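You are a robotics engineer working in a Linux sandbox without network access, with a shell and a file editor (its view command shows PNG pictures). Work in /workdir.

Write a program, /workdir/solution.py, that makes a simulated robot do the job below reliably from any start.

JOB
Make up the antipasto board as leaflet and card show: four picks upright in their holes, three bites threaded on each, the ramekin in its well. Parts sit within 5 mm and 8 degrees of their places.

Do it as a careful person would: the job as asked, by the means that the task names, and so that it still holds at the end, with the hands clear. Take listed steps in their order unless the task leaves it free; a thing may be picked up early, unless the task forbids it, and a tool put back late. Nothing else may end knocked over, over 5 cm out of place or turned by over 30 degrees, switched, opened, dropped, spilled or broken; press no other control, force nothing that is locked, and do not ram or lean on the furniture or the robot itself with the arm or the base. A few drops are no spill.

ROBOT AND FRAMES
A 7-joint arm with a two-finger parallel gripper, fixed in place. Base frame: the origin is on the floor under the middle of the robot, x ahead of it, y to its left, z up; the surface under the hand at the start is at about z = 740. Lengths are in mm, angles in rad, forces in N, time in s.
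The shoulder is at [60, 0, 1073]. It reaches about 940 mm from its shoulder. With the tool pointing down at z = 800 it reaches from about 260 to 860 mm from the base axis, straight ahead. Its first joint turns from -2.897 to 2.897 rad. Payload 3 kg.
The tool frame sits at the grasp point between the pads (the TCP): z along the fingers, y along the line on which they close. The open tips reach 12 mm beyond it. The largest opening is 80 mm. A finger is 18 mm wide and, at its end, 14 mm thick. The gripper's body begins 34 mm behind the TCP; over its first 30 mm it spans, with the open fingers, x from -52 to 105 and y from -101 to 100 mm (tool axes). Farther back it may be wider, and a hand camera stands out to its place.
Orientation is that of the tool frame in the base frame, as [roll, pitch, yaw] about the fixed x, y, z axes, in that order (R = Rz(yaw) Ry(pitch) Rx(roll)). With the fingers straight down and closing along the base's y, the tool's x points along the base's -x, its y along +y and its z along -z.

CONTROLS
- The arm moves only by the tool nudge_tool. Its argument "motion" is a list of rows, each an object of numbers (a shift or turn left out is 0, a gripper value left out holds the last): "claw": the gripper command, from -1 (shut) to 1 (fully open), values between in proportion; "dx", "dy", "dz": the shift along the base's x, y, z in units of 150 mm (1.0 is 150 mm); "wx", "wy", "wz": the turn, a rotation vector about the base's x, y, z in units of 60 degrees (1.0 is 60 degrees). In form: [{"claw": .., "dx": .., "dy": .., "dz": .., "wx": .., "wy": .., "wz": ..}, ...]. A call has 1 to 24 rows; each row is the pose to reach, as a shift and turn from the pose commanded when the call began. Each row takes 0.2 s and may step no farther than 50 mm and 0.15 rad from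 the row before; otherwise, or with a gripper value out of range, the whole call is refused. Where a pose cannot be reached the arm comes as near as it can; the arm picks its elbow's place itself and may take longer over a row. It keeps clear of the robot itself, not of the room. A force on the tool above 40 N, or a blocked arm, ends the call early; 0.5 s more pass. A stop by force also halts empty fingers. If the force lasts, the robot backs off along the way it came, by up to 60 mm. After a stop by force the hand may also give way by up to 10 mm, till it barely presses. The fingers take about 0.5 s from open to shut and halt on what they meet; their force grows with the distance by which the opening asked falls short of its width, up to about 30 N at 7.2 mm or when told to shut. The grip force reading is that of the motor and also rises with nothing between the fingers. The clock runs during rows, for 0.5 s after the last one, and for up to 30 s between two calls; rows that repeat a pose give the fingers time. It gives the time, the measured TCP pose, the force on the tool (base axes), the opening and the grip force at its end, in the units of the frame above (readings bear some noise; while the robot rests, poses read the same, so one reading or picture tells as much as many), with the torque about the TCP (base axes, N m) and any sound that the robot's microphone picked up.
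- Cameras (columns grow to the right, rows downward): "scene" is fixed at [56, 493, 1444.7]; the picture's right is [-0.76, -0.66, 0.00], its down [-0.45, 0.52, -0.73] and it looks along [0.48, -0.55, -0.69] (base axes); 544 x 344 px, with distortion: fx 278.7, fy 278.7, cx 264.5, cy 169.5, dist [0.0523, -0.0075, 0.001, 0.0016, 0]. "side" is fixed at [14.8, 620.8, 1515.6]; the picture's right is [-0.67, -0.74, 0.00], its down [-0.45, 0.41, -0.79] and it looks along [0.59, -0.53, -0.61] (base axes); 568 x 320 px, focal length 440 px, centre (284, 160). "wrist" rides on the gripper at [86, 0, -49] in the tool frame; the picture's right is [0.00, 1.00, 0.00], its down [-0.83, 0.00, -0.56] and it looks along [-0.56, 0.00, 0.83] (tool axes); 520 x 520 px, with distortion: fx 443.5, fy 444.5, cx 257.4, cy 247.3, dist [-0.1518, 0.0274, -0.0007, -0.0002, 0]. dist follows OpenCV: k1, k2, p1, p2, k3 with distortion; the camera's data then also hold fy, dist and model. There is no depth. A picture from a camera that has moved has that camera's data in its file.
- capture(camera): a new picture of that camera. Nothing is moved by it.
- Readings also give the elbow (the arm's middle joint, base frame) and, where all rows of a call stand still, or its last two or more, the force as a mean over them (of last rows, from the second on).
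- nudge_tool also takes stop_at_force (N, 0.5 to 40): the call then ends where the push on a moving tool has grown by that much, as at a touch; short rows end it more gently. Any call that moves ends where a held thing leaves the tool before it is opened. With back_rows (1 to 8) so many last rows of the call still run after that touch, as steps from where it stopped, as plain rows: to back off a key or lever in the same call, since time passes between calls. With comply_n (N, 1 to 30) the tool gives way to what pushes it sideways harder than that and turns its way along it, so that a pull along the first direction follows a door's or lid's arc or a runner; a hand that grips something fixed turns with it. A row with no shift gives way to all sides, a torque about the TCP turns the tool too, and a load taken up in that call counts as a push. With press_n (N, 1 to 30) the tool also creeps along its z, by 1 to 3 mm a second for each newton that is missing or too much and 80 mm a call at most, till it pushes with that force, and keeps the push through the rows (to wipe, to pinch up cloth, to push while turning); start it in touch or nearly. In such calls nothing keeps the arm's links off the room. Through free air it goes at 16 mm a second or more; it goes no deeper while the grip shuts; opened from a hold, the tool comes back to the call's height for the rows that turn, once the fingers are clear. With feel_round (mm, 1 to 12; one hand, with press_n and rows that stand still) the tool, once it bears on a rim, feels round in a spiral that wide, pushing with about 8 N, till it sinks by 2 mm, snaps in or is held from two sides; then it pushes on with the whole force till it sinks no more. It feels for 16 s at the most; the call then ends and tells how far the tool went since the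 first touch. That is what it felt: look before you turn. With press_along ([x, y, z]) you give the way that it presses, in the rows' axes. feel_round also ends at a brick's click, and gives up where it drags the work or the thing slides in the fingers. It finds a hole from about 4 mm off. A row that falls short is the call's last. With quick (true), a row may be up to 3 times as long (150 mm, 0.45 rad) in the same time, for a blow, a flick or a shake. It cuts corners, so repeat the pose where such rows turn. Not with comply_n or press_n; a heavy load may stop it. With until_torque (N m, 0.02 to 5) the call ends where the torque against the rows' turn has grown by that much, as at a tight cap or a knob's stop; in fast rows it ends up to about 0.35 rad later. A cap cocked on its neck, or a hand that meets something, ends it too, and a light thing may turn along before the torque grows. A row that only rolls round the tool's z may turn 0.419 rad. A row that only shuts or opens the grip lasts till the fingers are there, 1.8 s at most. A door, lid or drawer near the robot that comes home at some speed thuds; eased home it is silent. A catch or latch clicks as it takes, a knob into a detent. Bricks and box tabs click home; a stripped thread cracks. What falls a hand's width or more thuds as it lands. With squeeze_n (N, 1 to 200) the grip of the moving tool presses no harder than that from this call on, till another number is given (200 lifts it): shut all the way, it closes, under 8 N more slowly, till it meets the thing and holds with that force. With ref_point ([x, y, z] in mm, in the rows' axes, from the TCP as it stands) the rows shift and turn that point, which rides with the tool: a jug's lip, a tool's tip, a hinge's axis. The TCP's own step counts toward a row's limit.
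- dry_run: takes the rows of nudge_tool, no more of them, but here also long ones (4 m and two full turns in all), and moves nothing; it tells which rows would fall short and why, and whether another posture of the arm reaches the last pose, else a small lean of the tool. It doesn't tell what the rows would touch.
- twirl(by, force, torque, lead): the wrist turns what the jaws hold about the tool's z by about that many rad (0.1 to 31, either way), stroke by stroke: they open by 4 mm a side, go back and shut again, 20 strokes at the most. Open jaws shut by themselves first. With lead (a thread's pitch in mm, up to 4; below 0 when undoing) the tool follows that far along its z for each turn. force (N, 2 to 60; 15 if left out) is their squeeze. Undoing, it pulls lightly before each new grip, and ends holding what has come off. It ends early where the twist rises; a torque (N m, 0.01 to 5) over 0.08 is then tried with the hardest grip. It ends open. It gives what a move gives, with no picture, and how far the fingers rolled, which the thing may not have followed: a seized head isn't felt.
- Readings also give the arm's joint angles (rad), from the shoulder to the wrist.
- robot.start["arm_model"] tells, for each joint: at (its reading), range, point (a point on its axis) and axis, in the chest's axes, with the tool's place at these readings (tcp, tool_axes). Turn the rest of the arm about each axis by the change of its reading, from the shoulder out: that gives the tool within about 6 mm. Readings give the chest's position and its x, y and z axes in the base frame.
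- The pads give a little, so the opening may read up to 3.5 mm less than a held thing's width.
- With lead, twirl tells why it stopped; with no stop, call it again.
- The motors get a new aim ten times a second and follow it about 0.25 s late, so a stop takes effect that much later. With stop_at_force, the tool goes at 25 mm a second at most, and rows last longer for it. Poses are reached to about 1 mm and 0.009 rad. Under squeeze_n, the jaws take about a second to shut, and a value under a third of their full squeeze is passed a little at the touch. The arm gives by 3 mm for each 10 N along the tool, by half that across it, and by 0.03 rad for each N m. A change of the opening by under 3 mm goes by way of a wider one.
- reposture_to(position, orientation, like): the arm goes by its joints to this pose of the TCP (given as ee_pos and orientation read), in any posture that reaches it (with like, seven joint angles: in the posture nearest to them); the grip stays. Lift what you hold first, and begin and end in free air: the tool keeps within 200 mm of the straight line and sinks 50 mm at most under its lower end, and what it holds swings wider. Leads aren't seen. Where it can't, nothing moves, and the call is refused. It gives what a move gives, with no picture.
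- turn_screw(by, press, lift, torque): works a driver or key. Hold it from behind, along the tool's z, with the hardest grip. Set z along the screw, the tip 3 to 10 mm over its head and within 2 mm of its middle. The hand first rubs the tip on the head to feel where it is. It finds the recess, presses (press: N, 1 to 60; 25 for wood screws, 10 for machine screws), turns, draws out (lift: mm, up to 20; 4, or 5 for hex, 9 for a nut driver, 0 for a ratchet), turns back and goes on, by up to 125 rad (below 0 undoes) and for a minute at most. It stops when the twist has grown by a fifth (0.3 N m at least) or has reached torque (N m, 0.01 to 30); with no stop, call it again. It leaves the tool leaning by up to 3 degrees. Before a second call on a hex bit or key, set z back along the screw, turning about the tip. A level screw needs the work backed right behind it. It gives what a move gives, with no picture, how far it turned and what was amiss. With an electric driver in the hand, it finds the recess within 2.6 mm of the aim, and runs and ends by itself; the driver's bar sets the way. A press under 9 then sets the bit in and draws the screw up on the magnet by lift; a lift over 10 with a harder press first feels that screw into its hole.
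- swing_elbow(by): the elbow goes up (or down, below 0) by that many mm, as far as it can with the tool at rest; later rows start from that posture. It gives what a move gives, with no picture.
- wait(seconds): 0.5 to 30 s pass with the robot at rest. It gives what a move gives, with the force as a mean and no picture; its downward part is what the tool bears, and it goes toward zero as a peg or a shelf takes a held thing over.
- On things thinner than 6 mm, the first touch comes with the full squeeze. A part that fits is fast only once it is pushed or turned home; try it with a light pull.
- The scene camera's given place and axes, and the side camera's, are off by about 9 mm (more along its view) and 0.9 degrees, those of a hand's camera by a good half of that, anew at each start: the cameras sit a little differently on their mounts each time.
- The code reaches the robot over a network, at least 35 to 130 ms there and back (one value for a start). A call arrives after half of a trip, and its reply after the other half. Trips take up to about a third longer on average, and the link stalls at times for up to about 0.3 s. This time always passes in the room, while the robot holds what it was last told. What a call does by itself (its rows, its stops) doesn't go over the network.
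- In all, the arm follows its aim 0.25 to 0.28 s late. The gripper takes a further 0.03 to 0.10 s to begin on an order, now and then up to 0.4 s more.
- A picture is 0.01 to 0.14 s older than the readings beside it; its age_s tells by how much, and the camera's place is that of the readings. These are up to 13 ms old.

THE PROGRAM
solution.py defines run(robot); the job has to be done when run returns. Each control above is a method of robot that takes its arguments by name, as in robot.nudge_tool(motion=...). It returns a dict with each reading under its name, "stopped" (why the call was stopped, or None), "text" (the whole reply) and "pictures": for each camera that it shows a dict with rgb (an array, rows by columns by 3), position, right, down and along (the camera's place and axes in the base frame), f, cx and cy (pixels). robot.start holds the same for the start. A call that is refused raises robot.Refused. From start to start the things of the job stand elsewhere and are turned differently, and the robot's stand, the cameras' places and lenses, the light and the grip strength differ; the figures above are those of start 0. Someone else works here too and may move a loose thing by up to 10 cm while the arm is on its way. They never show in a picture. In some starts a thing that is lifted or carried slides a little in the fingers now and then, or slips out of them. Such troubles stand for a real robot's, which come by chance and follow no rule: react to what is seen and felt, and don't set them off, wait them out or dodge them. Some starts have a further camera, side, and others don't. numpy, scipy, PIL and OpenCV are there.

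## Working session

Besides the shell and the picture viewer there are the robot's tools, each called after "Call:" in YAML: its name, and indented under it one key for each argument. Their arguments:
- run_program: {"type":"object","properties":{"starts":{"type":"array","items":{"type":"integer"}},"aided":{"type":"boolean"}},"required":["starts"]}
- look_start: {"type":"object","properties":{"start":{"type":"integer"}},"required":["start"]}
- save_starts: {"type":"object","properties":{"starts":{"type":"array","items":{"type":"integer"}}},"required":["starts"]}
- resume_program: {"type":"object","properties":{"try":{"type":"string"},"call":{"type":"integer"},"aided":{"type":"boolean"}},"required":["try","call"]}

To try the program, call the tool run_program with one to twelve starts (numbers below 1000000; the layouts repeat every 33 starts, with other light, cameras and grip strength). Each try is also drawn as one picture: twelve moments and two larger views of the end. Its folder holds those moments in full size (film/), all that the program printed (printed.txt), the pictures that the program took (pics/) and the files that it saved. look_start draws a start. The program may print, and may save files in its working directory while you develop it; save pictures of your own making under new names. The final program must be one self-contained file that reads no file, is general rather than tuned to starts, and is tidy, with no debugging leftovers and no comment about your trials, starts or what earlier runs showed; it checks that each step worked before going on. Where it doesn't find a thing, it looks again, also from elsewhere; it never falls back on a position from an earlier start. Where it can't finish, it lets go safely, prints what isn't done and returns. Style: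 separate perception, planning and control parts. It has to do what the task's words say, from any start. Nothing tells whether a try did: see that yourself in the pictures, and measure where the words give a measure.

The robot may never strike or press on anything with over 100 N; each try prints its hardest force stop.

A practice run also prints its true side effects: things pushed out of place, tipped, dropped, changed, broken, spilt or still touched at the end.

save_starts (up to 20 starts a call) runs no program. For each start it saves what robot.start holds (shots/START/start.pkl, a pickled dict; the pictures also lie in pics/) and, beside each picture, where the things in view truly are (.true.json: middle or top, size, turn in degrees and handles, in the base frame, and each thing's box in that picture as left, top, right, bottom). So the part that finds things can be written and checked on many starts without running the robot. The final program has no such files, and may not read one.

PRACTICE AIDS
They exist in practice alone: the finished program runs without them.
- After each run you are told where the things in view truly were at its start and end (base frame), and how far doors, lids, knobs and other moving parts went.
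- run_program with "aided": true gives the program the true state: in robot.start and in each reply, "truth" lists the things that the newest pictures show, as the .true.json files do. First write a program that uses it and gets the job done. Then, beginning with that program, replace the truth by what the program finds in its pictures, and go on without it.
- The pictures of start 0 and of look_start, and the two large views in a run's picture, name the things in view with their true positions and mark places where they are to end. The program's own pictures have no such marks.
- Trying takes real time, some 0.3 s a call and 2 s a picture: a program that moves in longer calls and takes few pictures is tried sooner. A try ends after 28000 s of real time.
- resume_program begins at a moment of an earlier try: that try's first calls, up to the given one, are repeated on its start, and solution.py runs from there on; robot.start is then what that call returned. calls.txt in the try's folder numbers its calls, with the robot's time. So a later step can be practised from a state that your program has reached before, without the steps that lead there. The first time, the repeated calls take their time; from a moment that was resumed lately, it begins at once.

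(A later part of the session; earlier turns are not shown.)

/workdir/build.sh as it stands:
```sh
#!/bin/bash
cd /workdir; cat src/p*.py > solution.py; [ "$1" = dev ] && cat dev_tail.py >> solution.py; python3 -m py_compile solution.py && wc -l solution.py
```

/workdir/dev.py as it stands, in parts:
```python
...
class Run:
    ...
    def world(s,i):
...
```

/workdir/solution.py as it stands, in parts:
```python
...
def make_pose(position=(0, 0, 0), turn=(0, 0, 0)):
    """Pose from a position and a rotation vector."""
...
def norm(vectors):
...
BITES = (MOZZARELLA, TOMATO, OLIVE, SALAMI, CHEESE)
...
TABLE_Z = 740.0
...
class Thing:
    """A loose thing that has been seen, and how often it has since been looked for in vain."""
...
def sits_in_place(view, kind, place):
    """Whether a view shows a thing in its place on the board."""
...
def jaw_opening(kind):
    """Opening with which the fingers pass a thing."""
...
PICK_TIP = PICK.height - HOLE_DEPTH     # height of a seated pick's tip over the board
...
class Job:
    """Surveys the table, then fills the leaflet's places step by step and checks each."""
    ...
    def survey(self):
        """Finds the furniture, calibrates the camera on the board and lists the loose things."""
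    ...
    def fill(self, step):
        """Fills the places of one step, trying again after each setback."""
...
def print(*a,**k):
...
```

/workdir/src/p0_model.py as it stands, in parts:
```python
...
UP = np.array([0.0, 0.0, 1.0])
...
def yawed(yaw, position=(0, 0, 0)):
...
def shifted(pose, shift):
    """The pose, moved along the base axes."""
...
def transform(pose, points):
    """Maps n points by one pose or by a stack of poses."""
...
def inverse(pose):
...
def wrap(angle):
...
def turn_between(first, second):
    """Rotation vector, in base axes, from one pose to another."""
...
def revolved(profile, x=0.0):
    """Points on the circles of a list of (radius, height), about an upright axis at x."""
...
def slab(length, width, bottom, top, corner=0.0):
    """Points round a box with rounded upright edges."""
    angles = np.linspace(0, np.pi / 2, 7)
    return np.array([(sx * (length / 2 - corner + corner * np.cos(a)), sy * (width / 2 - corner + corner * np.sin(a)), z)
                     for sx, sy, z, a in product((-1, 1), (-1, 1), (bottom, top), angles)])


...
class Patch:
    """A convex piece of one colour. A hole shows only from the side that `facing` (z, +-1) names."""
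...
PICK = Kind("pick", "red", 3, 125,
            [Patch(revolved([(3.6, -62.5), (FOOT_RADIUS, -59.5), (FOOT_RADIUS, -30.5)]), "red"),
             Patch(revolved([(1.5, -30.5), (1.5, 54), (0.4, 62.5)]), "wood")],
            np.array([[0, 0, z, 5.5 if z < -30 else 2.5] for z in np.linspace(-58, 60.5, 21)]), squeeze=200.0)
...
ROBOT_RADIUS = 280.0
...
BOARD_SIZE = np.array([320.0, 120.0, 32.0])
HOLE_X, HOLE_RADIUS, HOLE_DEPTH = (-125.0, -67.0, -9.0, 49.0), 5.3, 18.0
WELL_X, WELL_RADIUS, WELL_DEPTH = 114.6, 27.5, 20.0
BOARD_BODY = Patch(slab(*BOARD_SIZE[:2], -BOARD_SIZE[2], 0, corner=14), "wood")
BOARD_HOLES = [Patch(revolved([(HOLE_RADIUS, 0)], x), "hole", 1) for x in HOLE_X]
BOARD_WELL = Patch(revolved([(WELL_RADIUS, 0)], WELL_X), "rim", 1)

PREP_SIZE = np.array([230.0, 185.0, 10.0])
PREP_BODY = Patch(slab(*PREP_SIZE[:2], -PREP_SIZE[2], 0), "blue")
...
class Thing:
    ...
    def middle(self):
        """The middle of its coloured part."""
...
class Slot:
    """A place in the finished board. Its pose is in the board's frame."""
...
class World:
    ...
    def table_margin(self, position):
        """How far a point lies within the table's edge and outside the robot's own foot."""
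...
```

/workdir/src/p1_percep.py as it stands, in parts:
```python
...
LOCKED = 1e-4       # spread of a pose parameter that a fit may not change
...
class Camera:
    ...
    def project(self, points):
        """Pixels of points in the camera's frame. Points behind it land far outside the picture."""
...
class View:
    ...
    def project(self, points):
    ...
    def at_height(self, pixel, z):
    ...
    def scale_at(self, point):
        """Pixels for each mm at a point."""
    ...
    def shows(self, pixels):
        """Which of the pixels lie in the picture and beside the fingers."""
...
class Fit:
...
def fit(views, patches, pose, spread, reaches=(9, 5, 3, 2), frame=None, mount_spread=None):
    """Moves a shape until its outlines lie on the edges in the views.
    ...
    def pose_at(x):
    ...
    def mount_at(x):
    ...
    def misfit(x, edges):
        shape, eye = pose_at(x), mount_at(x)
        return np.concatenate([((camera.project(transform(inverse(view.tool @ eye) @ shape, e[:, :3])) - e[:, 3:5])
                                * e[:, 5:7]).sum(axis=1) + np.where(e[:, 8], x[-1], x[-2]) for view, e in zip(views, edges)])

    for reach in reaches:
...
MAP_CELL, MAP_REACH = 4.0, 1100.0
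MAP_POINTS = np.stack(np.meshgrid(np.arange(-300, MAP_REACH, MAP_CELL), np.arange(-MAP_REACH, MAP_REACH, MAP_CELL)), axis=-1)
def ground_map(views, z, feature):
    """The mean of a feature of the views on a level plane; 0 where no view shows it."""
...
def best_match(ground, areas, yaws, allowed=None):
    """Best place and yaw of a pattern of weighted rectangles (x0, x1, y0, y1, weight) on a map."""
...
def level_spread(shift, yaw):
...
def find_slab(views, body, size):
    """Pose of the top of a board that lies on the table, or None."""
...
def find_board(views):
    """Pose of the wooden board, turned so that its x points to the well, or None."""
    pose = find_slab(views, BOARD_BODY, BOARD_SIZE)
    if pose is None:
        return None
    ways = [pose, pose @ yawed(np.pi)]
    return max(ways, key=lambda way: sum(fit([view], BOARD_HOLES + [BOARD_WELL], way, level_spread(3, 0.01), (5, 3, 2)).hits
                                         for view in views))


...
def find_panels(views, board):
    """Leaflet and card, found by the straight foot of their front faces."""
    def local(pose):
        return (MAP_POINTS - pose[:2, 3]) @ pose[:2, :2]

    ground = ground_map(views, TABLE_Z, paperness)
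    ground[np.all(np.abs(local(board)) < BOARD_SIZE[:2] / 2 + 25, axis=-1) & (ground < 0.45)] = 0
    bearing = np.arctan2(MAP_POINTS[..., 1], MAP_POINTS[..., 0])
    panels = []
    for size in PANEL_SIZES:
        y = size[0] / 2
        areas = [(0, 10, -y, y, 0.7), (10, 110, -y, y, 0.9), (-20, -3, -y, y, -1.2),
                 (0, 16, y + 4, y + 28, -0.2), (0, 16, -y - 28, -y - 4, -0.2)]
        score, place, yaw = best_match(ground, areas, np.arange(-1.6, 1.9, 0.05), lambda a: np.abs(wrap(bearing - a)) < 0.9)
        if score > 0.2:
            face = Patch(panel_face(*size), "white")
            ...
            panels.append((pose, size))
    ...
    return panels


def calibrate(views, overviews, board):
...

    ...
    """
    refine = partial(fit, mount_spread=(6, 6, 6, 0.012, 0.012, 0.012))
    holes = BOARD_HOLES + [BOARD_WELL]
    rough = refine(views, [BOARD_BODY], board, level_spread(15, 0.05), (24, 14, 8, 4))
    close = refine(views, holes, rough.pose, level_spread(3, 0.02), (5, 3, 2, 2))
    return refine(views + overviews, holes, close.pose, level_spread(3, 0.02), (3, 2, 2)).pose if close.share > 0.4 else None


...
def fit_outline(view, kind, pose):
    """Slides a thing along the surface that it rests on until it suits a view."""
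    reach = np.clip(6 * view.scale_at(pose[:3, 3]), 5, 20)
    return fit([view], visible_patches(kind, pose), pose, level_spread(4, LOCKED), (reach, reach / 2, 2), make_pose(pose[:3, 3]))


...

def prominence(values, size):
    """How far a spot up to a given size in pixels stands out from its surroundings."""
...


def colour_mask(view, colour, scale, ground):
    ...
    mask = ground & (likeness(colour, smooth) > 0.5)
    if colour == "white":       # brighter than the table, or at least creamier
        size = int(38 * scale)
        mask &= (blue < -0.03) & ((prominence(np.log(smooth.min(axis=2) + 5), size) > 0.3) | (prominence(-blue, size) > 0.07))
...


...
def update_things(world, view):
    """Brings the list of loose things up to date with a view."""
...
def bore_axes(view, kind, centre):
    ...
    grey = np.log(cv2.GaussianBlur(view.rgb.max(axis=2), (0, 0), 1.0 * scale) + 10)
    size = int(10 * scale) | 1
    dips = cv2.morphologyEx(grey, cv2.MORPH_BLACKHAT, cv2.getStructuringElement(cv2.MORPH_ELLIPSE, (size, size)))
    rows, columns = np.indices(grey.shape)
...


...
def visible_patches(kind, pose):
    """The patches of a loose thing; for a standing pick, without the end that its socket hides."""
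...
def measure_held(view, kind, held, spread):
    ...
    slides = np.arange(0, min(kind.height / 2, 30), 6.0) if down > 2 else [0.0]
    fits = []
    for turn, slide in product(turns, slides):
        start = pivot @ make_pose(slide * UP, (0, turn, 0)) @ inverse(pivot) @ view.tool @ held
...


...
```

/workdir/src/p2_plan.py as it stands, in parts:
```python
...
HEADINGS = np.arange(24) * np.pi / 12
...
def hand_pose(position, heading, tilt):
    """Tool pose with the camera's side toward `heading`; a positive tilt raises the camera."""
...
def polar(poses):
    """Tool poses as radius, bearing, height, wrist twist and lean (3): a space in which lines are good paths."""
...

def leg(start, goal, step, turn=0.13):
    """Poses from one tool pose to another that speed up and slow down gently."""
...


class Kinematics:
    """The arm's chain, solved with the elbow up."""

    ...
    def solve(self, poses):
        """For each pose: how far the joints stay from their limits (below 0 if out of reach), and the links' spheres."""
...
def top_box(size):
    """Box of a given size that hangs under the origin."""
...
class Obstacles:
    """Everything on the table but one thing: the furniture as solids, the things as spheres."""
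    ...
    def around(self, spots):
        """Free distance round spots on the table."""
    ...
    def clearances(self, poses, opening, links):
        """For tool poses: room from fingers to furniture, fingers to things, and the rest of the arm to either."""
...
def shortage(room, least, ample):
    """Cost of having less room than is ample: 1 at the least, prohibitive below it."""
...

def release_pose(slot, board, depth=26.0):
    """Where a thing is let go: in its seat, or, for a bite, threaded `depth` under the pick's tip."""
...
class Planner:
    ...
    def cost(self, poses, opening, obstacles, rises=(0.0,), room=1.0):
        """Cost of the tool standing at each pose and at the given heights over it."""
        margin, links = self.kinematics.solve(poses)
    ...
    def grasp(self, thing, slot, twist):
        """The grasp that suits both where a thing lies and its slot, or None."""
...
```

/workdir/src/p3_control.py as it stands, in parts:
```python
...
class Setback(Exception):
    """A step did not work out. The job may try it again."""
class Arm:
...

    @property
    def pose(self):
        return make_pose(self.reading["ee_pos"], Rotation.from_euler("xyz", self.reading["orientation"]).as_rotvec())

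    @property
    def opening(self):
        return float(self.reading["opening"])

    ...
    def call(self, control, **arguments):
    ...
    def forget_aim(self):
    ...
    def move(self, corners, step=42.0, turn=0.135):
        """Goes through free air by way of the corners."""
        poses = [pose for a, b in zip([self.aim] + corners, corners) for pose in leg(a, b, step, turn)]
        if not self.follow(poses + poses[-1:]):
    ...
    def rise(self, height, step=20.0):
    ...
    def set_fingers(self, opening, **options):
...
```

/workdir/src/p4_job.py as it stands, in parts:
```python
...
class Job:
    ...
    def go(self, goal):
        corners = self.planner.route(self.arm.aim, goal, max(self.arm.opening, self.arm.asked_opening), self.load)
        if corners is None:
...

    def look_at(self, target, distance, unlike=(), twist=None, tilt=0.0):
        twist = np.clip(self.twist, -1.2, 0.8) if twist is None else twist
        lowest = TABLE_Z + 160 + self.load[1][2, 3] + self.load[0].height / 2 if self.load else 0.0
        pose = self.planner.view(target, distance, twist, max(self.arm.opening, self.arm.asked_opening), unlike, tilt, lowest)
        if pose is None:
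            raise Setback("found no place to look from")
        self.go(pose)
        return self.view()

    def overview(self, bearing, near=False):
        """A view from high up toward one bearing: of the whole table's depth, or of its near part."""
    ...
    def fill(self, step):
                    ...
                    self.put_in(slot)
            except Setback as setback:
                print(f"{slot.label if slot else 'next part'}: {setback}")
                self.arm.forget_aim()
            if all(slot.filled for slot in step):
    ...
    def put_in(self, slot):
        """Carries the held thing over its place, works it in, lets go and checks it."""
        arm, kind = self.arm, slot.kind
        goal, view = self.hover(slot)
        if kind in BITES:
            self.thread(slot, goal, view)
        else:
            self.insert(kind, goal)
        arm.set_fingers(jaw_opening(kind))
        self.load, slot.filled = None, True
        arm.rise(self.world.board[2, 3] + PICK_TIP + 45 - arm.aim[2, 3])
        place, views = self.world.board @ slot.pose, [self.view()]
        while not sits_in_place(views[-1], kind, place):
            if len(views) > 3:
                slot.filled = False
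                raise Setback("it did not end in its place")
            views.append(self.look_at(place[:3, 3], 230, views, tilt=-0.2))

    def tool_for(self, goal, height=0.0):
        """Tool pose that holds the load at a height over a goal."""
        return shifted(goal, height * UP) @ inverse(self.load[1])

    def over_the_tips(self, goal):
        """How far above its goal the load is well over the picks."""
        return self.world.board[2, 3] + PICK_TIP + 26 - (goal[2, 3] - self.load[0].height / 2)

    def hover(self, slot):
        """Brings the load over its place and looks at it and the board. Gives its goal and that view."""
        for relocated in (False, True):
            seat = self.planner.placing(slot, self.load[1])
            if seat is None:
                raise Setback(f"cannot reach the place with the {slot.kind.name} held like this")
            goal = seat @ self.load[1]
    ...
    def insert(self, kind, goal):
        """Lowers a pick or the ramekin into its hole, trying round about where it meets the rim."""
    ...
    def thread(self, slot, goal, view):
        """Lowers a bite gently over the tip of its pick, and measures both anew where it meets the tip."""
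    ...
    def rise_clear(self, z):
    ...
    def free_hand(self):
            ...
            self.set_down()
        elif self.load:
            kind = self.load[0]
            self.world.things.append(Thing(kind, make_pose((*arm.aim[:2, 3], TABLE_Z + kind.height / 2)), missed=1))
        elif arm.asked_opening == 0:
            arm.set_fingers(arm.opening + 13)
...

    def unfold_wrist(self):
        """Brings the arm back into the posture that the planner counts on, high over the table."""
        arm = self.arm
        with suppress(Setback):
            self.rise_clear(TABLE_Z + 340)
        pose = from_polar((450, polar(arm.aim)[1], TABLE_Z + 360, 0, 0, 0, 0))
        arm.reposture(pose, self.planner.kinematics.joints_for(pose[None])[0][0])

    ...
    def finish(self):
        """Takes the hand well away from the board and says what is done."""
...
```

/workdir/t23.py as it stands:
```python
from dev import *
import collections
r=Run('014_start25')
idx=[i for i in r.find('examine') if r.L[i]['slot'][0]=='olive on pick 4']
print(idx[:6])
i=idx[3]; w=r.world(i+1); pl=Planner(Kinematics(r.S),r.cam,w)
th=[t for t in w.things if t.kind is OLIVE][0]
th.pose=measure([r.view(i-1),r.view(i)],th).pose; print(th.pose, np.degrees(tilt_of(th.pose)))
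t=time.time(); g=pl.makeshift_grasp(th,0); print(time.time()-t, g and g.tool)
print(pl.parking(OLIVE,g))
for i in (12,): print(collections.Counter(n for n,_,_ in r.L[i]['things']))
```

View /workdir/v/m.png

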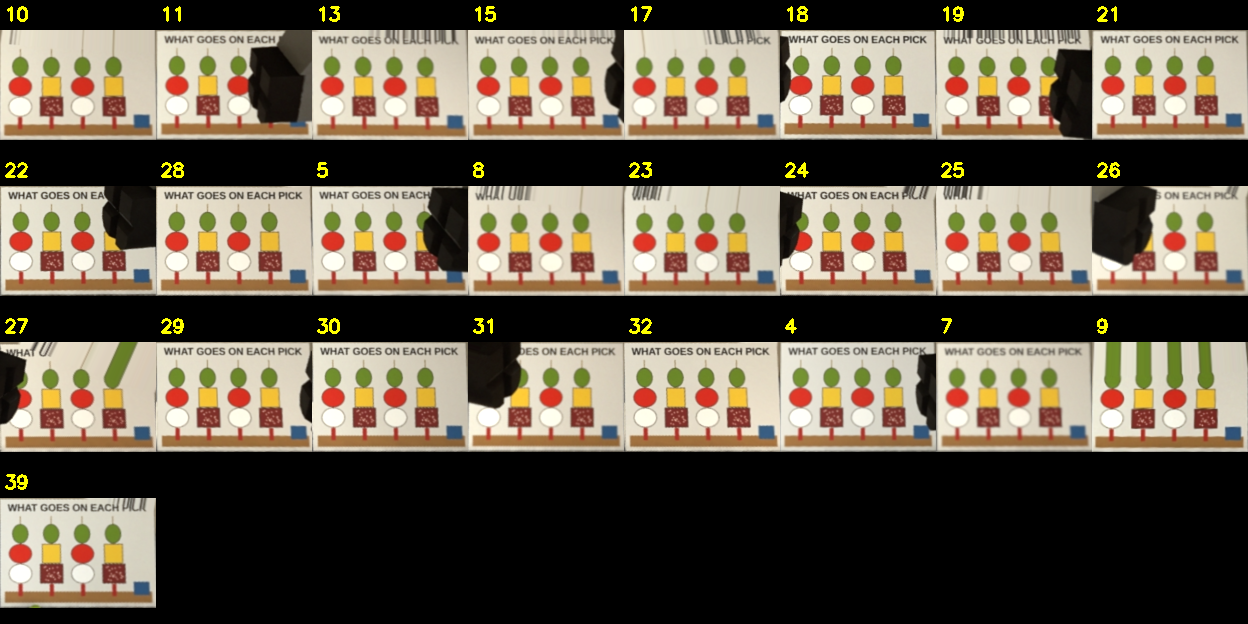

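```bash
cd /workdir && python3 - <<'E'
def sub(f,a,b):
    s=open(f).read(); assert s.count(a)==1,(f,a,s.count(a)); open(f,'w').write(s.replace(a,b))
J='src/p4_job.py'
sub(J,'''        arm, kind = self.arm, slot.kind
        goal, view = self.hover(slot)
        if kind in BITES:
            self.thread(slot, goal, view)
        else:
            self.insert(kind, goal)
        arm.set_fingers(jaw_opening(kind))
        self.load, slot.filled = None, True
        arm.rise(self.world.board[2, 3] + PICK_TIP + 45 - arm.aim[2, 3])
        place, views = self.world.board @ slot.pose, [self.view()]
        while not sits_in_place(views[-1], kind, place):
            if len(views) > 3:
                slot.filled = False
                raise Setback("it did not end in its place")
            views.append(self.look_at(place[:3, 3], 230, views, tilt=-0.2))
''','''        arm, kind = self.arm, slot.kind
        try:
            goal, view = self.hover(slot)
            if kind in BITES:
                self.thread(slot, goal, view)
            else:
                self.insert(kind, goal)
        except Setback:
            if arm.is_gripping or norm((arm.pose @ self.load[1] - self.world.board @ slot.pose)[:2, 3]) > 30:
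                raise
            arm.forget_aim()    # it slipped out right over its place, so it may have fallen in
        arm.set_fingers(jaw_opening(kind))
        self.load, slot.filled = None, True
        self.rise_clear(self.world.board[2, 3] + PICK_TIP + 45)
        if not self.sees_in_place(slot):
            slot.filled = False
            self.note_fallen(kind, self.world.board @ slot.pose)
            raise Setback("it did not end in its place")

    def sees_in_place(self, slot):
        """Whether a thing shows in its place, from where the hand is or from up to three other sides."""
        place, views = self.world.board @ slot.pose, [self.view()]
        while not sits_in_place(views[-1], slot.kind, place):
            if len(views) > 3:
                return False
            with suppress(Setback):
                self.go_to_see(place[:3, 3], 230, views, tilt=-0.2)
            views.append(self.view())
        return True
''')
sub(J,'''    def look_at(self, target, distance, unlike=(), twist=None, tilt=0.0):
        twist = np.clip(self.twist, -1.2, 0.8) if twist is None else twist
        lowest = TABLE_Z + 160 + self.load[1][2, 3] + self.load[0].height / 2 if self.load else 0.0
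        pose = self.planner.view(target, distance, twist, max(self.arm.opening, self.arm.asked_opening), unlike, tilt, lowest)
        if pose is None:
            raise Setback("found no place to look from")
        self.go(pose)
        return self.view()
''','''    def look_at(self, target, distance, unlike=(), twist=None, tilt=0.0):
        """A view of a point from about a distance, and from another side than the views in `unlike`."""
        twist = np.clip(self.twist, -1.2, 0.8) if twist is None else twist
        lowest = TABLE_Z + 160 + self.load[1][2, 3] + self.load[0].height / 2 if self.load else 0.0
        pose = self.planner.view(target, distance, twist, self.arm.span, unlike, tilt, lowest)
        if pose is None:
            raise Setback("found no place to look from")
        self.go(pose)
        return self.view()
''')
sub(J,'''            with suppress(Setback):
                self.go_to_see(place[:3, 3], 230, views, tilt=-0.2)
            views.append(self.view())
''','''            try:
                views.append(self.look_at(place[:3, 3], 230, views, tilt=-0.2))
            except Setback:
                views.append(self.view())
''')
sub(J,"goal, max(self.arm.opening, self.arm.asked_opening), self.load)","goal, self.arm.span, self.load)")
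sub('src/p3_control.py','''    @property
    def is_gripping(self):''','''    @property
    def span(self):
        """The widest that the fingers will stand during the next move."""
        return max(self.opening, self.asked_opening)

    @property
    def is_gripping(self):''')
sub(J,'''        elif self.load:
            kind = self.load[0]
            self.world.things.append(Thing(kind, make_pose((*arm.aim[:2, 3], TABLE_Z + kind.height / 2)), missed=1))
''','''        elif self.load:
            self.note_fallen(self.load[0], arm.aim)
''')
sub(J,'''    def unfold_wrist(self):''','''    def note_fallen(self, kind, pose):
        """Notes that a thing is to be looked for on the table under a pose."""
        self.world.things.append(Thing(kind, make_pose((*pose[:2, 3], TABLE_Z + kind.height / 2)), missed=1))

    def unfold_wrist(self):''')
sub(J,'''    except Setback as setback:
        print(f"Giving up: {setback}")
    job.finish()''','''    except Exception as error:      # whatever went wrong, the hand must still let go and get clear
        print(f"Giving up: {error}")
    job.finish()''')
E
./build.sh; awk '{l=length($0); if(l>120) c++; if(l>130) d++} END{print c,d}' solution.py; python3 - <<'E'
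import ast,re,collections
s=open('/workdir/solution.py').read(); t=ast.parse(s)
cnt=collections.Counter(re.findall(r'[A-Za-z_]\w*',s))
for n in ast.walk(t):
    if isinstance(n,(ast.FunctionDef,ast.ClassDef)) and cnt[n.name]<2: print('unused',n.name)
    if isinstance(n,ast.Name) and isinstance(n.ctx,ast.Store) and cnt[n.id]<2: print('unused var',n.id,n.lineno)
    if isinstance(n,ast.FunctionDef):
        names=collections.Counter(x.id for x in ast.walk(n) if isinstance(x,ast.Name) and isinstance(x.ctx,ast.Load))
        for x in ast.walk(n):
            if isinstance(x,ast.Name) and isinstance(x.ctx,ast.Store) and not names[x.id] and x.id!='_': print('unused local',n.name,x.id)
        for a in n.args.args:
            if not names[a.arg] and a.arg!='self': print('unused arg',n.name,a.arg)
E
awk 'length($0)>120 {print FILENAME":"FNR": "$0}' src/*.py
```

```text
1793 solution.py
46 11
src/p0_model.py:94:     return np.array([(sx * (length / 2 - corner + corner * np.cos(a)), sy * (width / 2 - corner + corner * np.sin(a)), z)
src/p0_model.py:171:     return np.array([(s * back, y, s * top) for s in np.linspace(0, 1, 12) for y in np.linspace(-width / 2, width / 2, 12)])
src/p0_model.py:227:     steps = [[Slot(PICK, make_pose((x, 0, PICK.height / 2 - HOLE_DEPTH)), f"pick {i + 1}") for i, x in enumerate(HOLE_X)]]
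src/p0_model.py:256:         return min(cv2.pointPolygonTest(self.table, tuple(map(float, position[:2])), True), norm(position[:2]) - ROBOT_RADIUS)
src/p1_percep.py:35:         bent = (x * radial + 2 * p1 * x * y + p2 * (r2 + 2 * x * x), y * radial + 2 * p2 * x * y + p1 * (r2 + 2 * y * y))
src/p1_percep.py:153:     spots, ahead = (np.column_stack([np.interp(at, run, axis) for axis in points[ring].T]) for at in (marks, marks + 0.3))
src/p1_percep.py:187:         found.append(np.column_stack([transform(inverse(pose), spots), edge, normals, strength, np.full(len(best), patch.facing != 0)]))
src/p1_percep.py:229:                                 * e[:, 5:7]).sum(axis=1) + np.where(e[:, 8], x[-1], x[-2]) for view, e in zip(views, edges)])
src/p1_percep.py:235:         slopes = np.column_stack([(misfit(change + 1e-4 * np.eye(len(spread))[i], edges) - errors) / 1e-4 for i in loose])
src/p1_percep.py:250: MAP_POINTS = np.stack(np.meshgrid(np.arange(-300, MAP_REACH, MAP_CELL), np.arange(-MAP_REACH, MAP_REACH, MAP_CELL)), axis=-1)
src/p1_percep.py:259:         central = view.shows(pixels) * np.exp(-(norm(pixels - view.camera.centre) / 150) ** 2) * (norm(MAP_POINTS) < MAP_REACH)
src/p1_percep.py:304:     return max(ways, key=lambda way: sum(fit([view], BOARD_HOLES + [BOARD_WELL], way, level_spread(3, 0.01), (5, 3, 2)).hits
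src/p1_percep.py:350:         score, place, yaw = best_match(ground, areas, np.arange(-1.6, 1.9, 0.05), lambda a: np.abs(wrap(bearing - a)) < 0.9)
src/p1_percep.py:368:     return refine(views + overviews, holes, close.pose, level_spread(3, 0.02), (3, 2, 2)).pose if close.share > 0.4 else None
src/p1_percep.py:387:     return fit([view], visible_patches(kind, pose), pose, level_spread(4, LOCKED), (reach, reach / 2, 2), make_pose(pose[:3, 3]))
src/p1_percep.py:396:     standing = fit_outline(view, PICK, make_pose((*view.at_height(pixel, foot_z + 22)[:2], foot_z + PICK.height / 2))).pose
src/p1_percep.py:422:         mask &= (blue < -0.03) & ((prominence(np.log(smooth.min(axis=2) + 5), size) > 0.3) | (prominence(-blue, size) > 0.07))
src/p1_percep.py:426:     mask = cv2.morphologyEx(mask.astype(np.uint8), cv2.MORPH_CLOSE, cv2.getStructuringElement(cv2.MORPH_ELLIPSE, (gap, gap)))
src/p1_percep.py:459:             if view.free[distance < 1.3 * radius + 1].all() and world.table_margin(view.at_height(pixel, TABLE_Z + 15)) > -15:
src/p1_percep.py:496:     pairs = [(norm(old.middle[:2] - new.middle[:2]), old, new) for old in unseen for new in seen if old.kind is new.kind]
src/p1_percep.py:539:     rough = [fit(views, kind.patches[:1], pose @ yawed(spin), (6, 6, 6, LOCKED, LOCKED, LOCKED), (12, 6, 3)) for spin in spins]
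src/p1_percep.py:594:         result = fit([view], kind.patches, start, (across, LOCKED, down, 0.004, min(swing, 0.15), LOCKED), (20, 10, 5, 3, 2), pivot)
src/p2_plan.py:41:     count = int(1.5 * max(length / step, (abs(change[1] - change[3]) + norm(change[4:])) / turn, abs(change[3]) / turn)) + 1
src/p2_plan.py:81:             step = np.linalg.solve(slopes @ np.swapaxes(slopes, 1, 2) + 1e-3 * np.eye(6), slopes @ errors[..., None])[..., 0]
src/p2_plan.py:87:         """For each pose: how far the joints stay from their limits (below 0 if out of reach), and the links' spheres."""
src/p2_plan.py:92:         links = np.stack([flange_end, flange_end - 50 * poses[:, :3, 2], wrist, wrist + 0.25 * forearm, wrist + 0.5 * forearm], axis=1)
src/p2_plan.py:103:         grid = np.array(list(product(*(np.linspace(a, b, int(np.ceil((b - a) / spacing)) + 1) for a, b in zip(low, high)))))
src/p2_plan.py:119:     return np.hypot(np.maximum(from_faces, 0), np.maximum(from_ends, 0)) + np.minimum(np.maximum(from_faces, from_ends), 0) - 3
src/p2_plan.py:143:         self.solids = [(inverse(pose), partial(box_distance, box=top_box(size))) for pose, size in blocks if pose is not None]
src/p2_plan.py:166:         return np.min([distance(transform(to_local, points)) for to_local, distance in self.solids] + [from_balls], axis=0)
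src/p2_plan.py:242:                 floor, beside, body = obstacles.clearances(shifted(poses[usable], rise * UP), opening, links[usable] + rise * UP)
src/p2_plan.py:243:                 tight = shortage(floor, 0.8 * room, 2 * room) + 4 * shortage(beside, room, 8 * room) + 4 * shortage(body, 3 * room, 12 * room)
src/p2_plan.py:250:         poses = np.array([hand_pose(target, heading, lean) @ make_pose(-transform(self.camera.mount, stretch * distance * UP[None])[0])
src/p2_plan.py:266:         poses = np.array([release_pose(slot, self.world.board, depth) @ yawed(spin) for depth in depths for spin in spins]) @ inverse(held)
src/p2_plan.py:268:         return poses, cost + np.repeat([(depths[0] - depth) / 6 for depth in depths], len(spins)) + 0.25 * np.abs(polar(poses)[:, 3])
src/p2_plan.py:282:         cost = shortage(np.minimum(obstacles.around(spots), inside - 20), 25, 130) + norm(spots - self.world.board[:3, 3]) / 2000
src/p2_plan.py:283:         moves = np.array([yawed(yaw, spot) @ make_pose(-grasp.thing[:3, 3]) for spot, yaw in product(spots[np.argsort(cost)[:4]], HEADINGS)])
src/p2_plan.py:287:         cost = self.cost(poses, jaw_opening(kind), obstacles, (2.0, 40.0)) + np.abs(polar(poses)[:, 3]) + 5 * shortage(room, 5, 100)
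src/p2_plan.py:311:         cost += 0.25 * np.abs(polar(poses)[:, 3] - twist) + sum(6 * (norm(turn_between(old, poses)) < 0.3) for old in thing.tried)
src/p2_plan.py:312:         return cost + self.cost(poses, jaw_opening(thing.kind), Obstacles(self.world, but=thing), (0.0, 12.0, 40.0), room)
src/p2_plan.py:349:             poses = np.array([start] + [pose for a, b in zip([start] + corners, corners) for pose in leg(a, b, 30.0, 0.25)])
src/p3_control.py:65:         self.aim = make_pose(self.aim[:3, 3] + share * shift, share * turn) @ make_pose(turn=turn_between(np.eye(4), self.aim))
src/p3_control.py:108:         self.call(self.robot.reposture_to, position=pose[:3, 3].tolist(), orientation=angles.tolist(), like=joints.tolist())
src/p4_job.py:127:             update_things(self.world, self.overview(np.clip(bearing + offset, self.bearings[0], self.bearings[-1]), near))
src/p4_job.py:166:             choices = [(slot, thing) for slot in step if not slot.filled for thing in self.world.things if thing.kind is slot.kind]
src/p4_job.py:185:             seen = [t for t in self.world.things if t.kind is thing.kind and not t.missed and norm(t.position - thing.position) < 160]
```

```bash
cd /workdir && cat > tidy1.py <<'E'
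def sub(f,a,b):
    s=open(f).read(); assert s.count(a)==1,(f,a,s.count(a)); open(f,'w').write(s.replace(a,b))
M,P,L,C,J='src/p0_model.py','src/p1_percep.py','src/p2_plan.py','src/p3_control.py','src/p4_job.py'
sub(J,'''        arm, kind = self.arm, slot.kind
        try:
            goal, view''','''        arm, kind, slipped = self.arm, slot.kind, False
        try:
            goal, view''')
sub(J,'''            arm.forget_aim()    # it slipped out right over its place, so it may have fallen in
''','''            slipped = True      # right over its place, so it may have fallen in
            arm.forget_aim()
''')
sub(J,"if not self.sees_in_place(slot):","if not self.sees_in_place(slot, 2 if slipped else 1):")
sub(J,'''    def sees_in_place(self, slot):
        """Whether a thing shows in its place, from where the hand is or from up to three other sides."""''','''    def sees_in_place(self, slot, times):
        """Whether a thing shows in its place so many times, in up to four views from different sides."""''')
sub(J,"while not sits_in_place(views[-1], slot.kind, place):","while sum(sits_in_place(view, slot.kind, place) for view in views) < times:")

sub(M,'''    angles = np.linspace(0, np.pi / 2, 7)
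    return np.array([(sx * (length / 2 - corner + corner * np.cos(a)), sy * (width / 2 - corner + corner * np.sin(a)), z)
''','''    angles, x, y = np.linspace(0, np.pi / 2, 7), length / 2 - corner, width / 2 - corner
    return np.array([(sx * (x + corner * np.cos(a)), sy * (y + corner * np.sin(a)), z)
''')
sub(M,'''    return np.array([(s * back, y, s * top) for s in np.linspace(0, 1, 12) for y in np.linspace(-width / 2, width / 2, 12)])''',
'''    grid = product(np.linspace(0, 1, 12), np.linspace(-width / 2, width / 2, 12))
    return np.array([(share * back, y, share * top) for share, y in grid])''')
sub(M,'''    steps = [[Slot(PICK, make_pose((x, 0, PICK.height / 2 - HOLE_DEPTH)), f"pick {i + 1}") for i, x in enumerate(HOLE_X)]]''',
'''    pick_z = PICK.height / 2 - HOLE_DEPTH
    steps = [[Slot(PICK, make_pose((x, 0, pick_z)), f"pick {i + 1}") for i, x in enumerate(HOLE_X)]]''')
sub(M,'''        return min(cv2.pointPolygonTest(self.table, tuple(map(float, position[:2])), True), norm(position[:2]) - ROBOT_RADIUS)''',
'''        within_edge = cv2.pointPolygonTest(self.table, tuple(map(float, position[:2])), True)
        return min(within_edge, norm(position[:2]) - ROBOT_RADIUS)''')

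sub(P,'''        bent = (x * radial + 2 * p1 * x * y + p2 * (r2 + 2 * x * x), y * radial + 2 * p2 * x * y + p1 * (r2 + 2 * y * y))''',
'''        bent = (x * radial + 2 * p1 * x * y + p2 * (r2 + 2 * x * x),
                y * radial + 2 * p2 * x * y + p1 * (r2 + 2 * y * y))''')
sub(P,'''for axis in points[ring].T]) for at in (marks, marks + 0.3))''','''for axis in points[ring].T])
                    for at in (marks, marks + 0.3))''')
sub(P,'''        found.append(np.column_stack([transform(inverse(pose), spots), edge, normals, strength, np.full(len(best), patch.facing != 0)]))''',
'''        of_hole = np.full(len(best), patch.facing != 0)
        found.append(np.column_stack([transform(inverse(pose), spots), edge, normals, strength, of_hole]))''')
sub(P,'''        shape, eye = pose_at(x), mount_at(x)
        return np.concatenate([((camera.project(transform(inverse(view.tool @ eye) @ shape, e[:, :3])) - e[:, 3:5])
                                * e[:, 5:7]).sum(axis=1) + np.where(e[:, 8], x[-1], x[-2]) for view, e in zip(views, edges)])
''','''        shape, eye, gaps = pose_at(x), mount_at(x), []
        for view, rows in zip(views, edges):
            pixels = camera.project(transform(inverse(view.tool @ eye) @ shape, rows[:, :3]))
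            gaps.append(((pixels - rows[:, 3:5]) * rows[:, 5:7]).sum(axis=1) + np.where(rows[:, 8], x[-1], x[-2]))
        return np.concatenate(gaps)
''')
sub(P,'''        slopes = np.column_stack([(misfit(change + 1e-4 * np.eye(len(spread))[i], edges) - errors) / 1e-4 for i in loose])''',
'''        probes = change + 1e-4 * np.eye(len(spread))[loose]
        slopes = np.column_stack([(misfit(probe, edges) - errors) / 1e-4 for probe in probes])''')
sub(P,'''MAP_POINTS = np.stack(np.meshgrid(np.arange(-300, MAP_REACH, MAP_CELL), np.arange(-MAP_REACH, MAP_REACH, MAP_CELL)), axis=-1)''',
'''MAP_POINTS = np.dstack(np.meshgrid(np.arange(-300, MAP_REACH, MAP_CELL), np.arange(-MAP_REACH, MAP_REACH, MAP_CELL)))''')
sub(P,'''        central = view.shows(pixels) * np.exp(-(norm(pixels - view.camera.centre) / 150) ** 2) * (norm(MAP_POINTS) < MAP_REACH)''',
'''        shown = view.shows(pixels) & (norm(MAP_POINTS) < MAP_REACH)
        central = shown * np.exp(-(norm(pixels - view.camera.centre) / 150) ** 2)''')
sub(P,'''    pose = find_slab(views, BOARD_BODY, BOARD_SIZE)
    if pose is None:
        return None
    ways = [pose, pose @ yawed(np.pi)]
    return max(ways, key=lambda way: sum(fit([view], BOARD_HOLES + [BOARD_WELL], way, level_spread(3, 0.01), (5, 3, 2)).hits
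                                         for view in views))
''','''    def hole_hits(way):
        return sum(fit([view], BOARD_HOLES + [BOARD_WELL], way, level_spread(3, 0.01), (5, 3, 2)).hits for view in views)

    pose = find_slab(views, BOARD_BODY, BOARD_SIZE)
    return None if pose is None else max([pose, pose @ yawed(np.pi)], key=hole_hits)
'''.replace("        return sum(fit([view], BOARD_HOLES + [BOARD_WELL], way, level_spread(3, 0.01), (5, 3, 2)).hits for view in views)","        return sum(fit([view], BOARD_OPENINGS, way, level_spread(3, 0.01), (5, 3, 2)).hits for view in views)"))
sub(M,'''BOARD_WELL = Patch(revolved([(WELL_RADIUS, 0)], WELL_X), "rim", 1)
''','''BOARD_WELL = Patch(revolved([(WELL_RADIUS, 0)], WELL_X), "rim", 1)
BOARD_OPENINGS = BOARD_HOLES + [BOARD_WELL]
''')
sub(P,'''        score, place, yaw = best_match(ground, areas, np.arange(-1.6, 1.9, 0.05), lambda a: np.abs(wrap(bearing - a)) < 0.9)''',
'''        score, place, yaw = best_match(ground, areas, np.arange(-1.6, 1.9, 0.05), faces_robot)''')
sub(P,'''    ground = ground_map(views, TABLE_Z, paperness)
''','''    def faces_robot(yaw):
        return np.abs(wrap(np.arctan2(MAP_POINTS[..., 1], MAP_POINTS[..., 0]) - yaw)) < 0.9

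    ground = ground_map(views, TABLE_Z, paperness)
''')
sub(P,'''    bearing = np.arctan2(MAP_POINTS[..., 1], MAP_POINTS[..., 0])
''','')
sub(P,'''    holes = BOARD_HOLES + [BOARD_WELL]
''','')
sub(P,'''    close = refine(views, holes, rough.pose, level_spread(3, 0.02), (5, 3, 2, 2))
    return refine(views + overviews, holes, close.pose, level_spread(3, 0.02), (3, 2, 2)).pose if close.share > 0.4 else None''',
'''    close = refine(views, BOARD_OPENINGS, rough.pose, level_spread(3, 0.02), (5, 3, 2, 2))
    if close.share <= 0.4:
        return None
    return refine(views + overviews, BOARD_OPENINGS, close.pose, level_spread(3, 0.02), (3, 2, 2)).pose''')
sub(P,'''    reach = np.clip(6 * view.scale_at(pose[:3, 3]), 5, 20)
    return fit([view], visible_patches(kind, pose), pose, level_spread(4, LOCKED), (reach, reach / 2, 2), make_pose(pose[:3, 3]))''',
'''    reach, level = np.clip(6 * view.scale_at(pose[:3, 3]), 5, 20), make_pose(pose[:3, 3])
    return fit([view], visible_patches(kind, pose), pose, level_spread(4, LOCKED), (reach, reach / 2, 2), level)''')
sub(P,'''    standing = fit_outline(view, PICK, make_pose((*view.at_height(pixel, foot_z + 22)[:2], foot_z + PICK.height / 2))).pose''',
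'''    upright = make_pose((*view.at_height(pixel, foot_z + 22)[:2], foot_z + PICK.height / 2))
    standing = fit_outline(view, PICK, upright).pose''')
sub(P,'''        mask &= (blue < -0.03) & ((prominence(np.log(smooth.min(axis=2) + 5), size) > 0.3) | (prominence(-blue, size) > 0.07))''',
'''        brighter, creamier = prominence(np.log(smooth.min(axis=2) + 5), size) > 0.3, prominence(-blue, size) > 0.07
        mask &= (blue < -0.03) & (brighter | creamier)''')
sub(P,'''    if colour == "white":       # brighter than the table, or at least creamier
''','''    if colour == "white":       # must stand out from the table
''')
sub(P,'''    mask = cv2.morphologyEx(mask.astype(np.uint8), cv2.MORPH_CLOSE, cv2.getStructuringElement(cv2.MORPH_ELLIPSE, (gap, gap)))''',
'''    mask = cv2.morphologyEx(mask.astype(np.uint8), cv2.MORPH_CLOSE, disc(gap))''')
sub(P,'''cv2.MORPH_BLACKHAT, cv2.getStructuringElement(cv2.MORPH_ELLIPSE, (size, size)))''','''cv2.MORPH_BLACKHAT, disc(int(10 * scale) | 1))''')
sub(P,'''    size = int(10 * scale) | 1
''','')
sub(P,'''def prominence(values, size):''','''def disc(size):
    return cv2.getStructuringElement(cv2.MORPH_ELLIPSE, (size, size))


def prominence(values, size):''')
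sub(P,'''            if view.free[distance < 1.3 * radius + 1].all() and world.table_margin(view.at_height(pixel, TABLE_Z + 15)) > -15:''',
'''            whole = view.free[distance < 1.3 * radius + 1].all()
            if whole and world.table_margin(view.at_height(pixel, TABLE_Z + 15)) > -15:''')
sub(P,'''    pairs = [(norm(old.middle[:2] - new.middle[:2]), old, new) for old in unseen for new in seen if old.kind is new.kind]''',
'''    pairs = [(norm(old.middle[:2] - new.middle[:2]), old, new)
             for old, new in product(unseen, seen) if old.kind is new.kind]''')
sub(P,'''    rough = [fit(views, kind.patches[:1], pose @ yawed(spin), (6, 6, 6, LOCKED, LOCKED, LOCKED), (12, 6, 3)) for spin in spins]''',
'''    rough = [fit(views, kind.patches[:1], pose @ yawed(spin), (6, 6, 6, LOCKED, LOCKED, LOCKED), (12, 6, 3))
             for spin in spins]''')
sub(P,'''    fits = []
    for turn, slide''','''    leeway, fits = (across, LOCKED, down, 0.004, min(swing, 0.15), LOCKED), []
    for turn, slide''')
sub(P,'''start, (across, LOCKED, down, 0.004, min(swing, 0.15), LOCKED), (20, 10, 5, 3, 2), pivot)''','''start, leeway, (20, 10, 5, 3, 2), pivot)''')

sub(L,'''    count = int(1.5 * max(length / step, (abs(change[1] - change[3]) + norm(change[4:])) / turn, abs(change[3]) / turn)) + 1''',
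'''    angle = max(abs(change[1] - change[3]) + norm(change[4:]), abs(change[3]))
    count = int(1.5 * max(length / step, angle / turn)) + 1''')
sub(L,'''            step = np.linalg.solve(slopes @ np.swapaxes(slopes, 1, 2) + 1e-3 * np.eye(6), slopes @ errors[..., None])[..., 0]''',
'''            damped = slopes @ np.swapaxes(slopes, 1, 2) + 1e-3 * np.eye(6)
            step = np.linalg.solve(damped, slopes @ errors[..., None])[..., 0]''')
sub(L,'''"""For each pose: how far the joints stay from their limits (below 0 if out of reach), and the links' spheres."""''',
'''"""For each pose: the joints' distance from their limits (below 0 if out of reach), and the links' spheres."""''')
sub(L,'''        links = np.stack([flange_end, flange_end - 50 * poses[:, :3, 2], wrist, wrist + 0.25 * forearm, wrist + 0.5 * forearm], axis=1)
        return np.where(reached, margin, -1.0), links''','''        links = [flange_end, flange_end - 50 * poses[:, :3, 2], wrist, wrist + 0.25 * forearm, wrist + 0.5 * forearm]
        return np.where(reached, margin, -1.0), np.stack(links, axis=1)''')
sub(L,'''        grid = np.array(list(product(*(np.linspace(a, b, int(np.ceil((b - a) / spacing)) + 1) for a, b in zip(low, high)))))''',
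'''        marks = [np.linspace(a, b, int(np.ceil((b - a) / spacing)) + 1) for a, b in zip(low, high)]
        grid = np.array(list(product(*marks)))''')
sub(L,'''    return np.hypot(np.maximum(from_faces, 0), np.maximum(from_ends, 0)) + np.minimum(np.maximum(from_faces, from_ends), 0) - 3''',
'''    outside = np.hypot(np.maximum(from_faces, 0), np.maximum(from_ends, 0))
    return outside + np.minimum(np.maximum(from_faces, from_ends), 0) - 3''')
sub(L,'''        self.solids = [(inverse(pose), partial(box_distance, box=top_box(size))) for pose, size in blocks if pose is not None]''',
'''        self.solids = [(inverse(pose), partial(box_distance, box=top_box(size)))
                       for pose, size in blocks if pose is not None]''')
sub(L,'''        return np.min([distance(transform(to_local, points)) for to_local, distance in self.solids] + [from_balls], axis=0)''',
'''        from_solids = [distance(transform(to_local, points)) for to_local, distance in self.solids]
        return np.min(from_solids + [from_balls], axis=0)''')
sub(L,'''                floor, beside, body = obstacles.clearances(shifted(poses[usable], rise * UP), opening, links[usable] + rise * UP)
                tight = shortage(floor, 0.8 * room, 2 * room) + 4 * shortage(beside, room, 8 * room) + 4 * shortage(body, 3 * room, 12 * room)''',
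'''                raised = shifted(poses[usable], rise * UP)
                floor, beside, body = np.divide(obstacles.clearances(raised, opening, links[usable] + rise * UP), room)
                tight = shortage(floor, 0.8, 2) + 4 * shortage(beside, 1, 8) + 4 * shortage(body, 3, 12)''')
sub(L,'''        """Cost of the tool standing at each pose and at the given heights over it."""''','''        """Cost of the tool standing at each pose and at the given heights over it. `room` scales the clearances."""''')
sub(L,'''        poses = np.array([hand_pose(target, heading, lean) @ make_pose(-transform(self.camera.mount, stretch * distance * UP[None])[0])
                          for heading, lean, stretch in options])
        _, leans, stretches = np.transpose(options)
''','''        headings, leans, stretches = np.transpose(options)
        in_tool = transform(self.camera.mount, distance * stretches[:, None] * UP)
        poses = np.array([hand_pose(target, heading, lean) @ make_pose(-point)
                          for heading, lean, point in zip(headings, leans, in_tool)])
''')
sub(L,'''        poses = np.array([release_pose(slot, self.world.board, depth) @ yawed(spin) for depth in depths for spin in spins]) @ inverse(held)
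''','''        seats = [release_pose(slot, self.world.board, depth) @ yawed(spin) for depth, spin in product(depths, spins)]
        poses = np.array(seats) @ inverse(held)
''')
sub(L,'''        return poses, cost + np.repeat([(depths[0] - depth) / 6 for depth in depths], len(spins)) + 0.25 * np.abs(polar(poses)[:, 3])''',
'''        cost += np.repeat([(depths[0] - depth) / 6 for depth in depths], len(spins))
        return poses, cost + 0.25 * np.abs(polar(poses)[:, 3])''')
sub(L,"def release_pose(slot, board, depth=26.0):","def release_pose(slot, board, depth):")
sub(L,'''        cost = shortage(np.minimum(obstacles.around(spots), inside - 20), 25, 130) + norm(spots - self.world.board[:3, 3]) / 2000
        moves = np.array([yawed(yaw, spot) @ make_pose(-grasp.thing[:3, 3]) for spot, yaw in product(spots[np.argsort(cost)[:4]], HEADINGS)])''',
'''        cost = shortage(np.minimum(obstacles.around(spots), inside - 20), 25, 130)
        best = spots[np.argsort(cost + norm(spots - self.world.board[:3, 3]) / 2000)[:4]]
        moves = np.array([yawed(yaw, spot) @ make_pose(-grasp.thing[:3, 3]) for spot, yaw in product(best, HEADINGS)])''')
sub(L,'''        cost = self.cost(poses, jaw_opening(kind), obstacles, (2.0, 40.0)) + np.abs(polar(poses)[:, 3]) + 5 * shortage(room, 5, 100)''',
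'''        cost = self.cost(poses, jaw_opening(kind), obstacles, (2.0, 40.0))
        cost += np.abs(polar(poses)[:, 3]) + 5 * shortage(room, 5, 100)''')
sub(L,'''        cost += 0.25 * np.abs(polar(poses)[:, 3] - twist) + sum(6 * (norm(turn_between(old, poses)) < 0.3) for old in thing.tried)
        return cost + self.cost(poses, jaw_opening(thing.kind), Obstacles(self.world, but=thing), (0.0, 12.0, 40.0), room)''',
'''        cost += 0.25 * np.abs(polar(poses)[:, 3] - twist)
        cost += sum(6 * (norm(turn_between(old, poses)) < 0.3) for old in thing.tried)
        obstacles = Obstacles(self.world, but=thing)
        return cost + self.cost(poses, jaw_opening(thing.kind), obstacles, (0.0, 12.0, 40.0), room)''')
sub(L,'''            poses = np.array([start] + [pose for a, b in zip([start] + corners, corners) for pose in leg(a, b, 30.0, 0.25)])''',
'''            poses = np.array([start] + path(start, corners, 30.0, 0.25))''')
sub(L,'''def leg(start, goal, step, turn=0.13):''','''def leg(start, goal, step, turn):''')
sub(L,'''class Kinematics:''','''def path(start, corners, step, turn):
    """Poses from a start by way of the corners, at most `step` and `turn` apart."""
    return [pose for a, b in zip([start] + corners, corners) for pose in leg(a, b, step, turn)]


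class Kinematics:''')
sub(C,'''[pose for a, b in zip([self.aim] + corners, corners) for pose in leg(a, b, step, turn)]''','''path(self.aim, corners, step, turn)''')
sub(C,'''        self.aim = make_pose(self.aim[:3, 3] + share * shift, share * turn) @ make_pose(turn=turn_between(np.eye(4), self.aim))''',
'''        attitude = make_pose(turn=turn_between(np.eye(4), self.aim))
        self.aim = make_pose(self.aim[:3, 3] + share * shift, share * turn) @ attitude''')
sub(C,'''        self.call(self.robot.reposture_to, position=pose[:3, 3].tolist(), orientation=angles.tolist(), like=joints.tolist())''',
'''        self.call(self.robot.reposture_to,
                  position=pose[:3, 3].tolist(), orientation=angles.tolist(), like=joints.tolist())''')
sub(J,'''            update_things(self.world, self.overview(np.clip(bearing + offset, self.bearings[0], self.bearings[-1]), near))''',
'''            view = self.overview(np.clip(bearing + offset, self.bearings[0], self.bearings[-1]), near)
            update_things(self.world, view)''')
sub(J,'''            choices = [(slot, thing) for slot in step if not slot.filled for thing in self.world.things if thing.kind is slot.kind]''',
'''            choices = [(slot, thing) for slot, thing in product(step, self.world.things)
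                       if not slot.filled and thing.kind is slot.kind]''')
sub(J,'''            seen = [t for t in self.world.things if t.kind is thing.kind and not t.missed and norm(t.position - thing.position) < 160]''',
'''            seen = [t for t in self.world.things
                    if t.kind is thing.kind and not t.missed and norm(t.position - thing.position) < 160]''')
E
python3 tidy1.py && ./build.sh && awk 'length($0)>120 {print FILENAME":"FNR": "$0}' src/*.py; python3 t23.py; ./build.sh dev
```

```text
1839 solution.py
[107, 108, 109, 110, 111, 112]
[[  0.05   0.67   0.74 624.32]
 [ -0.06   0.74  -0.66 154.81]
 [ -1.    -0.01   0.08 748.68]
 [  0.     0.     0.     1.  ]] 85.6216964188733
2.423806667327881 [[ -0.99   0.13   0.   624.32]
 [  0.13   0.99   0.   154.81]
 [  0.     0.    -1.   754.  ]
 [  0.     0.     0.     1.  ]]
[[ -0.92  -0.38   0.   511.27]
 [ -0.38   0.92   0.   258.38]
 [  0.     0.    -1.   754.  ]
 [  0.     0.     0.     1.  ]]
Counter({'olive': 4, 'pick': 3, 'cheese': 2, 'salami': 2, 'tomato': 2, 'mozzarella': 2, 'ramekin': 1})
1911 solution.py
```

```bash
cd /workdir && cat src/p*.py > solution.py && cat >> solution.py <<'E'


def _test_run(self):
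    self.survey()
    true = self.world.board.copy()
    self.world.board = true @ yawed(0.25, (50, -40, 0))
    self.fill(self.world.steps[0][:2])
    print("board error", np.round((self.world.board - true)[:2, [0, 3]], 3).tolist())
    self.unfold_wrist()
    print("after unfold", self.arm.reading["joint angles"], self.arm.reading["ee_pos"], self.arm.reading["stopped"])
    self.world.board = true @ yawed(-0.1, (-20, 60, 0))
    self.fill(self.world.steps[1][:1])
    print("board error", np.round((self.world.board - true)[:2, [0, 3]], 3).tolist())
    self.world.board = true @ yawed(0.0, (5, 4, 0))
    self.fill(self.world.steps[1][1:2])
    print("board error", np.round((self.world.board - true)[:2, [0, 3]], 3).tolist())
Job.run = _test_run
E
cat dev_tail.py >> solution.py; python3 -m py_compile solution.py
```

```text
(no output)
```

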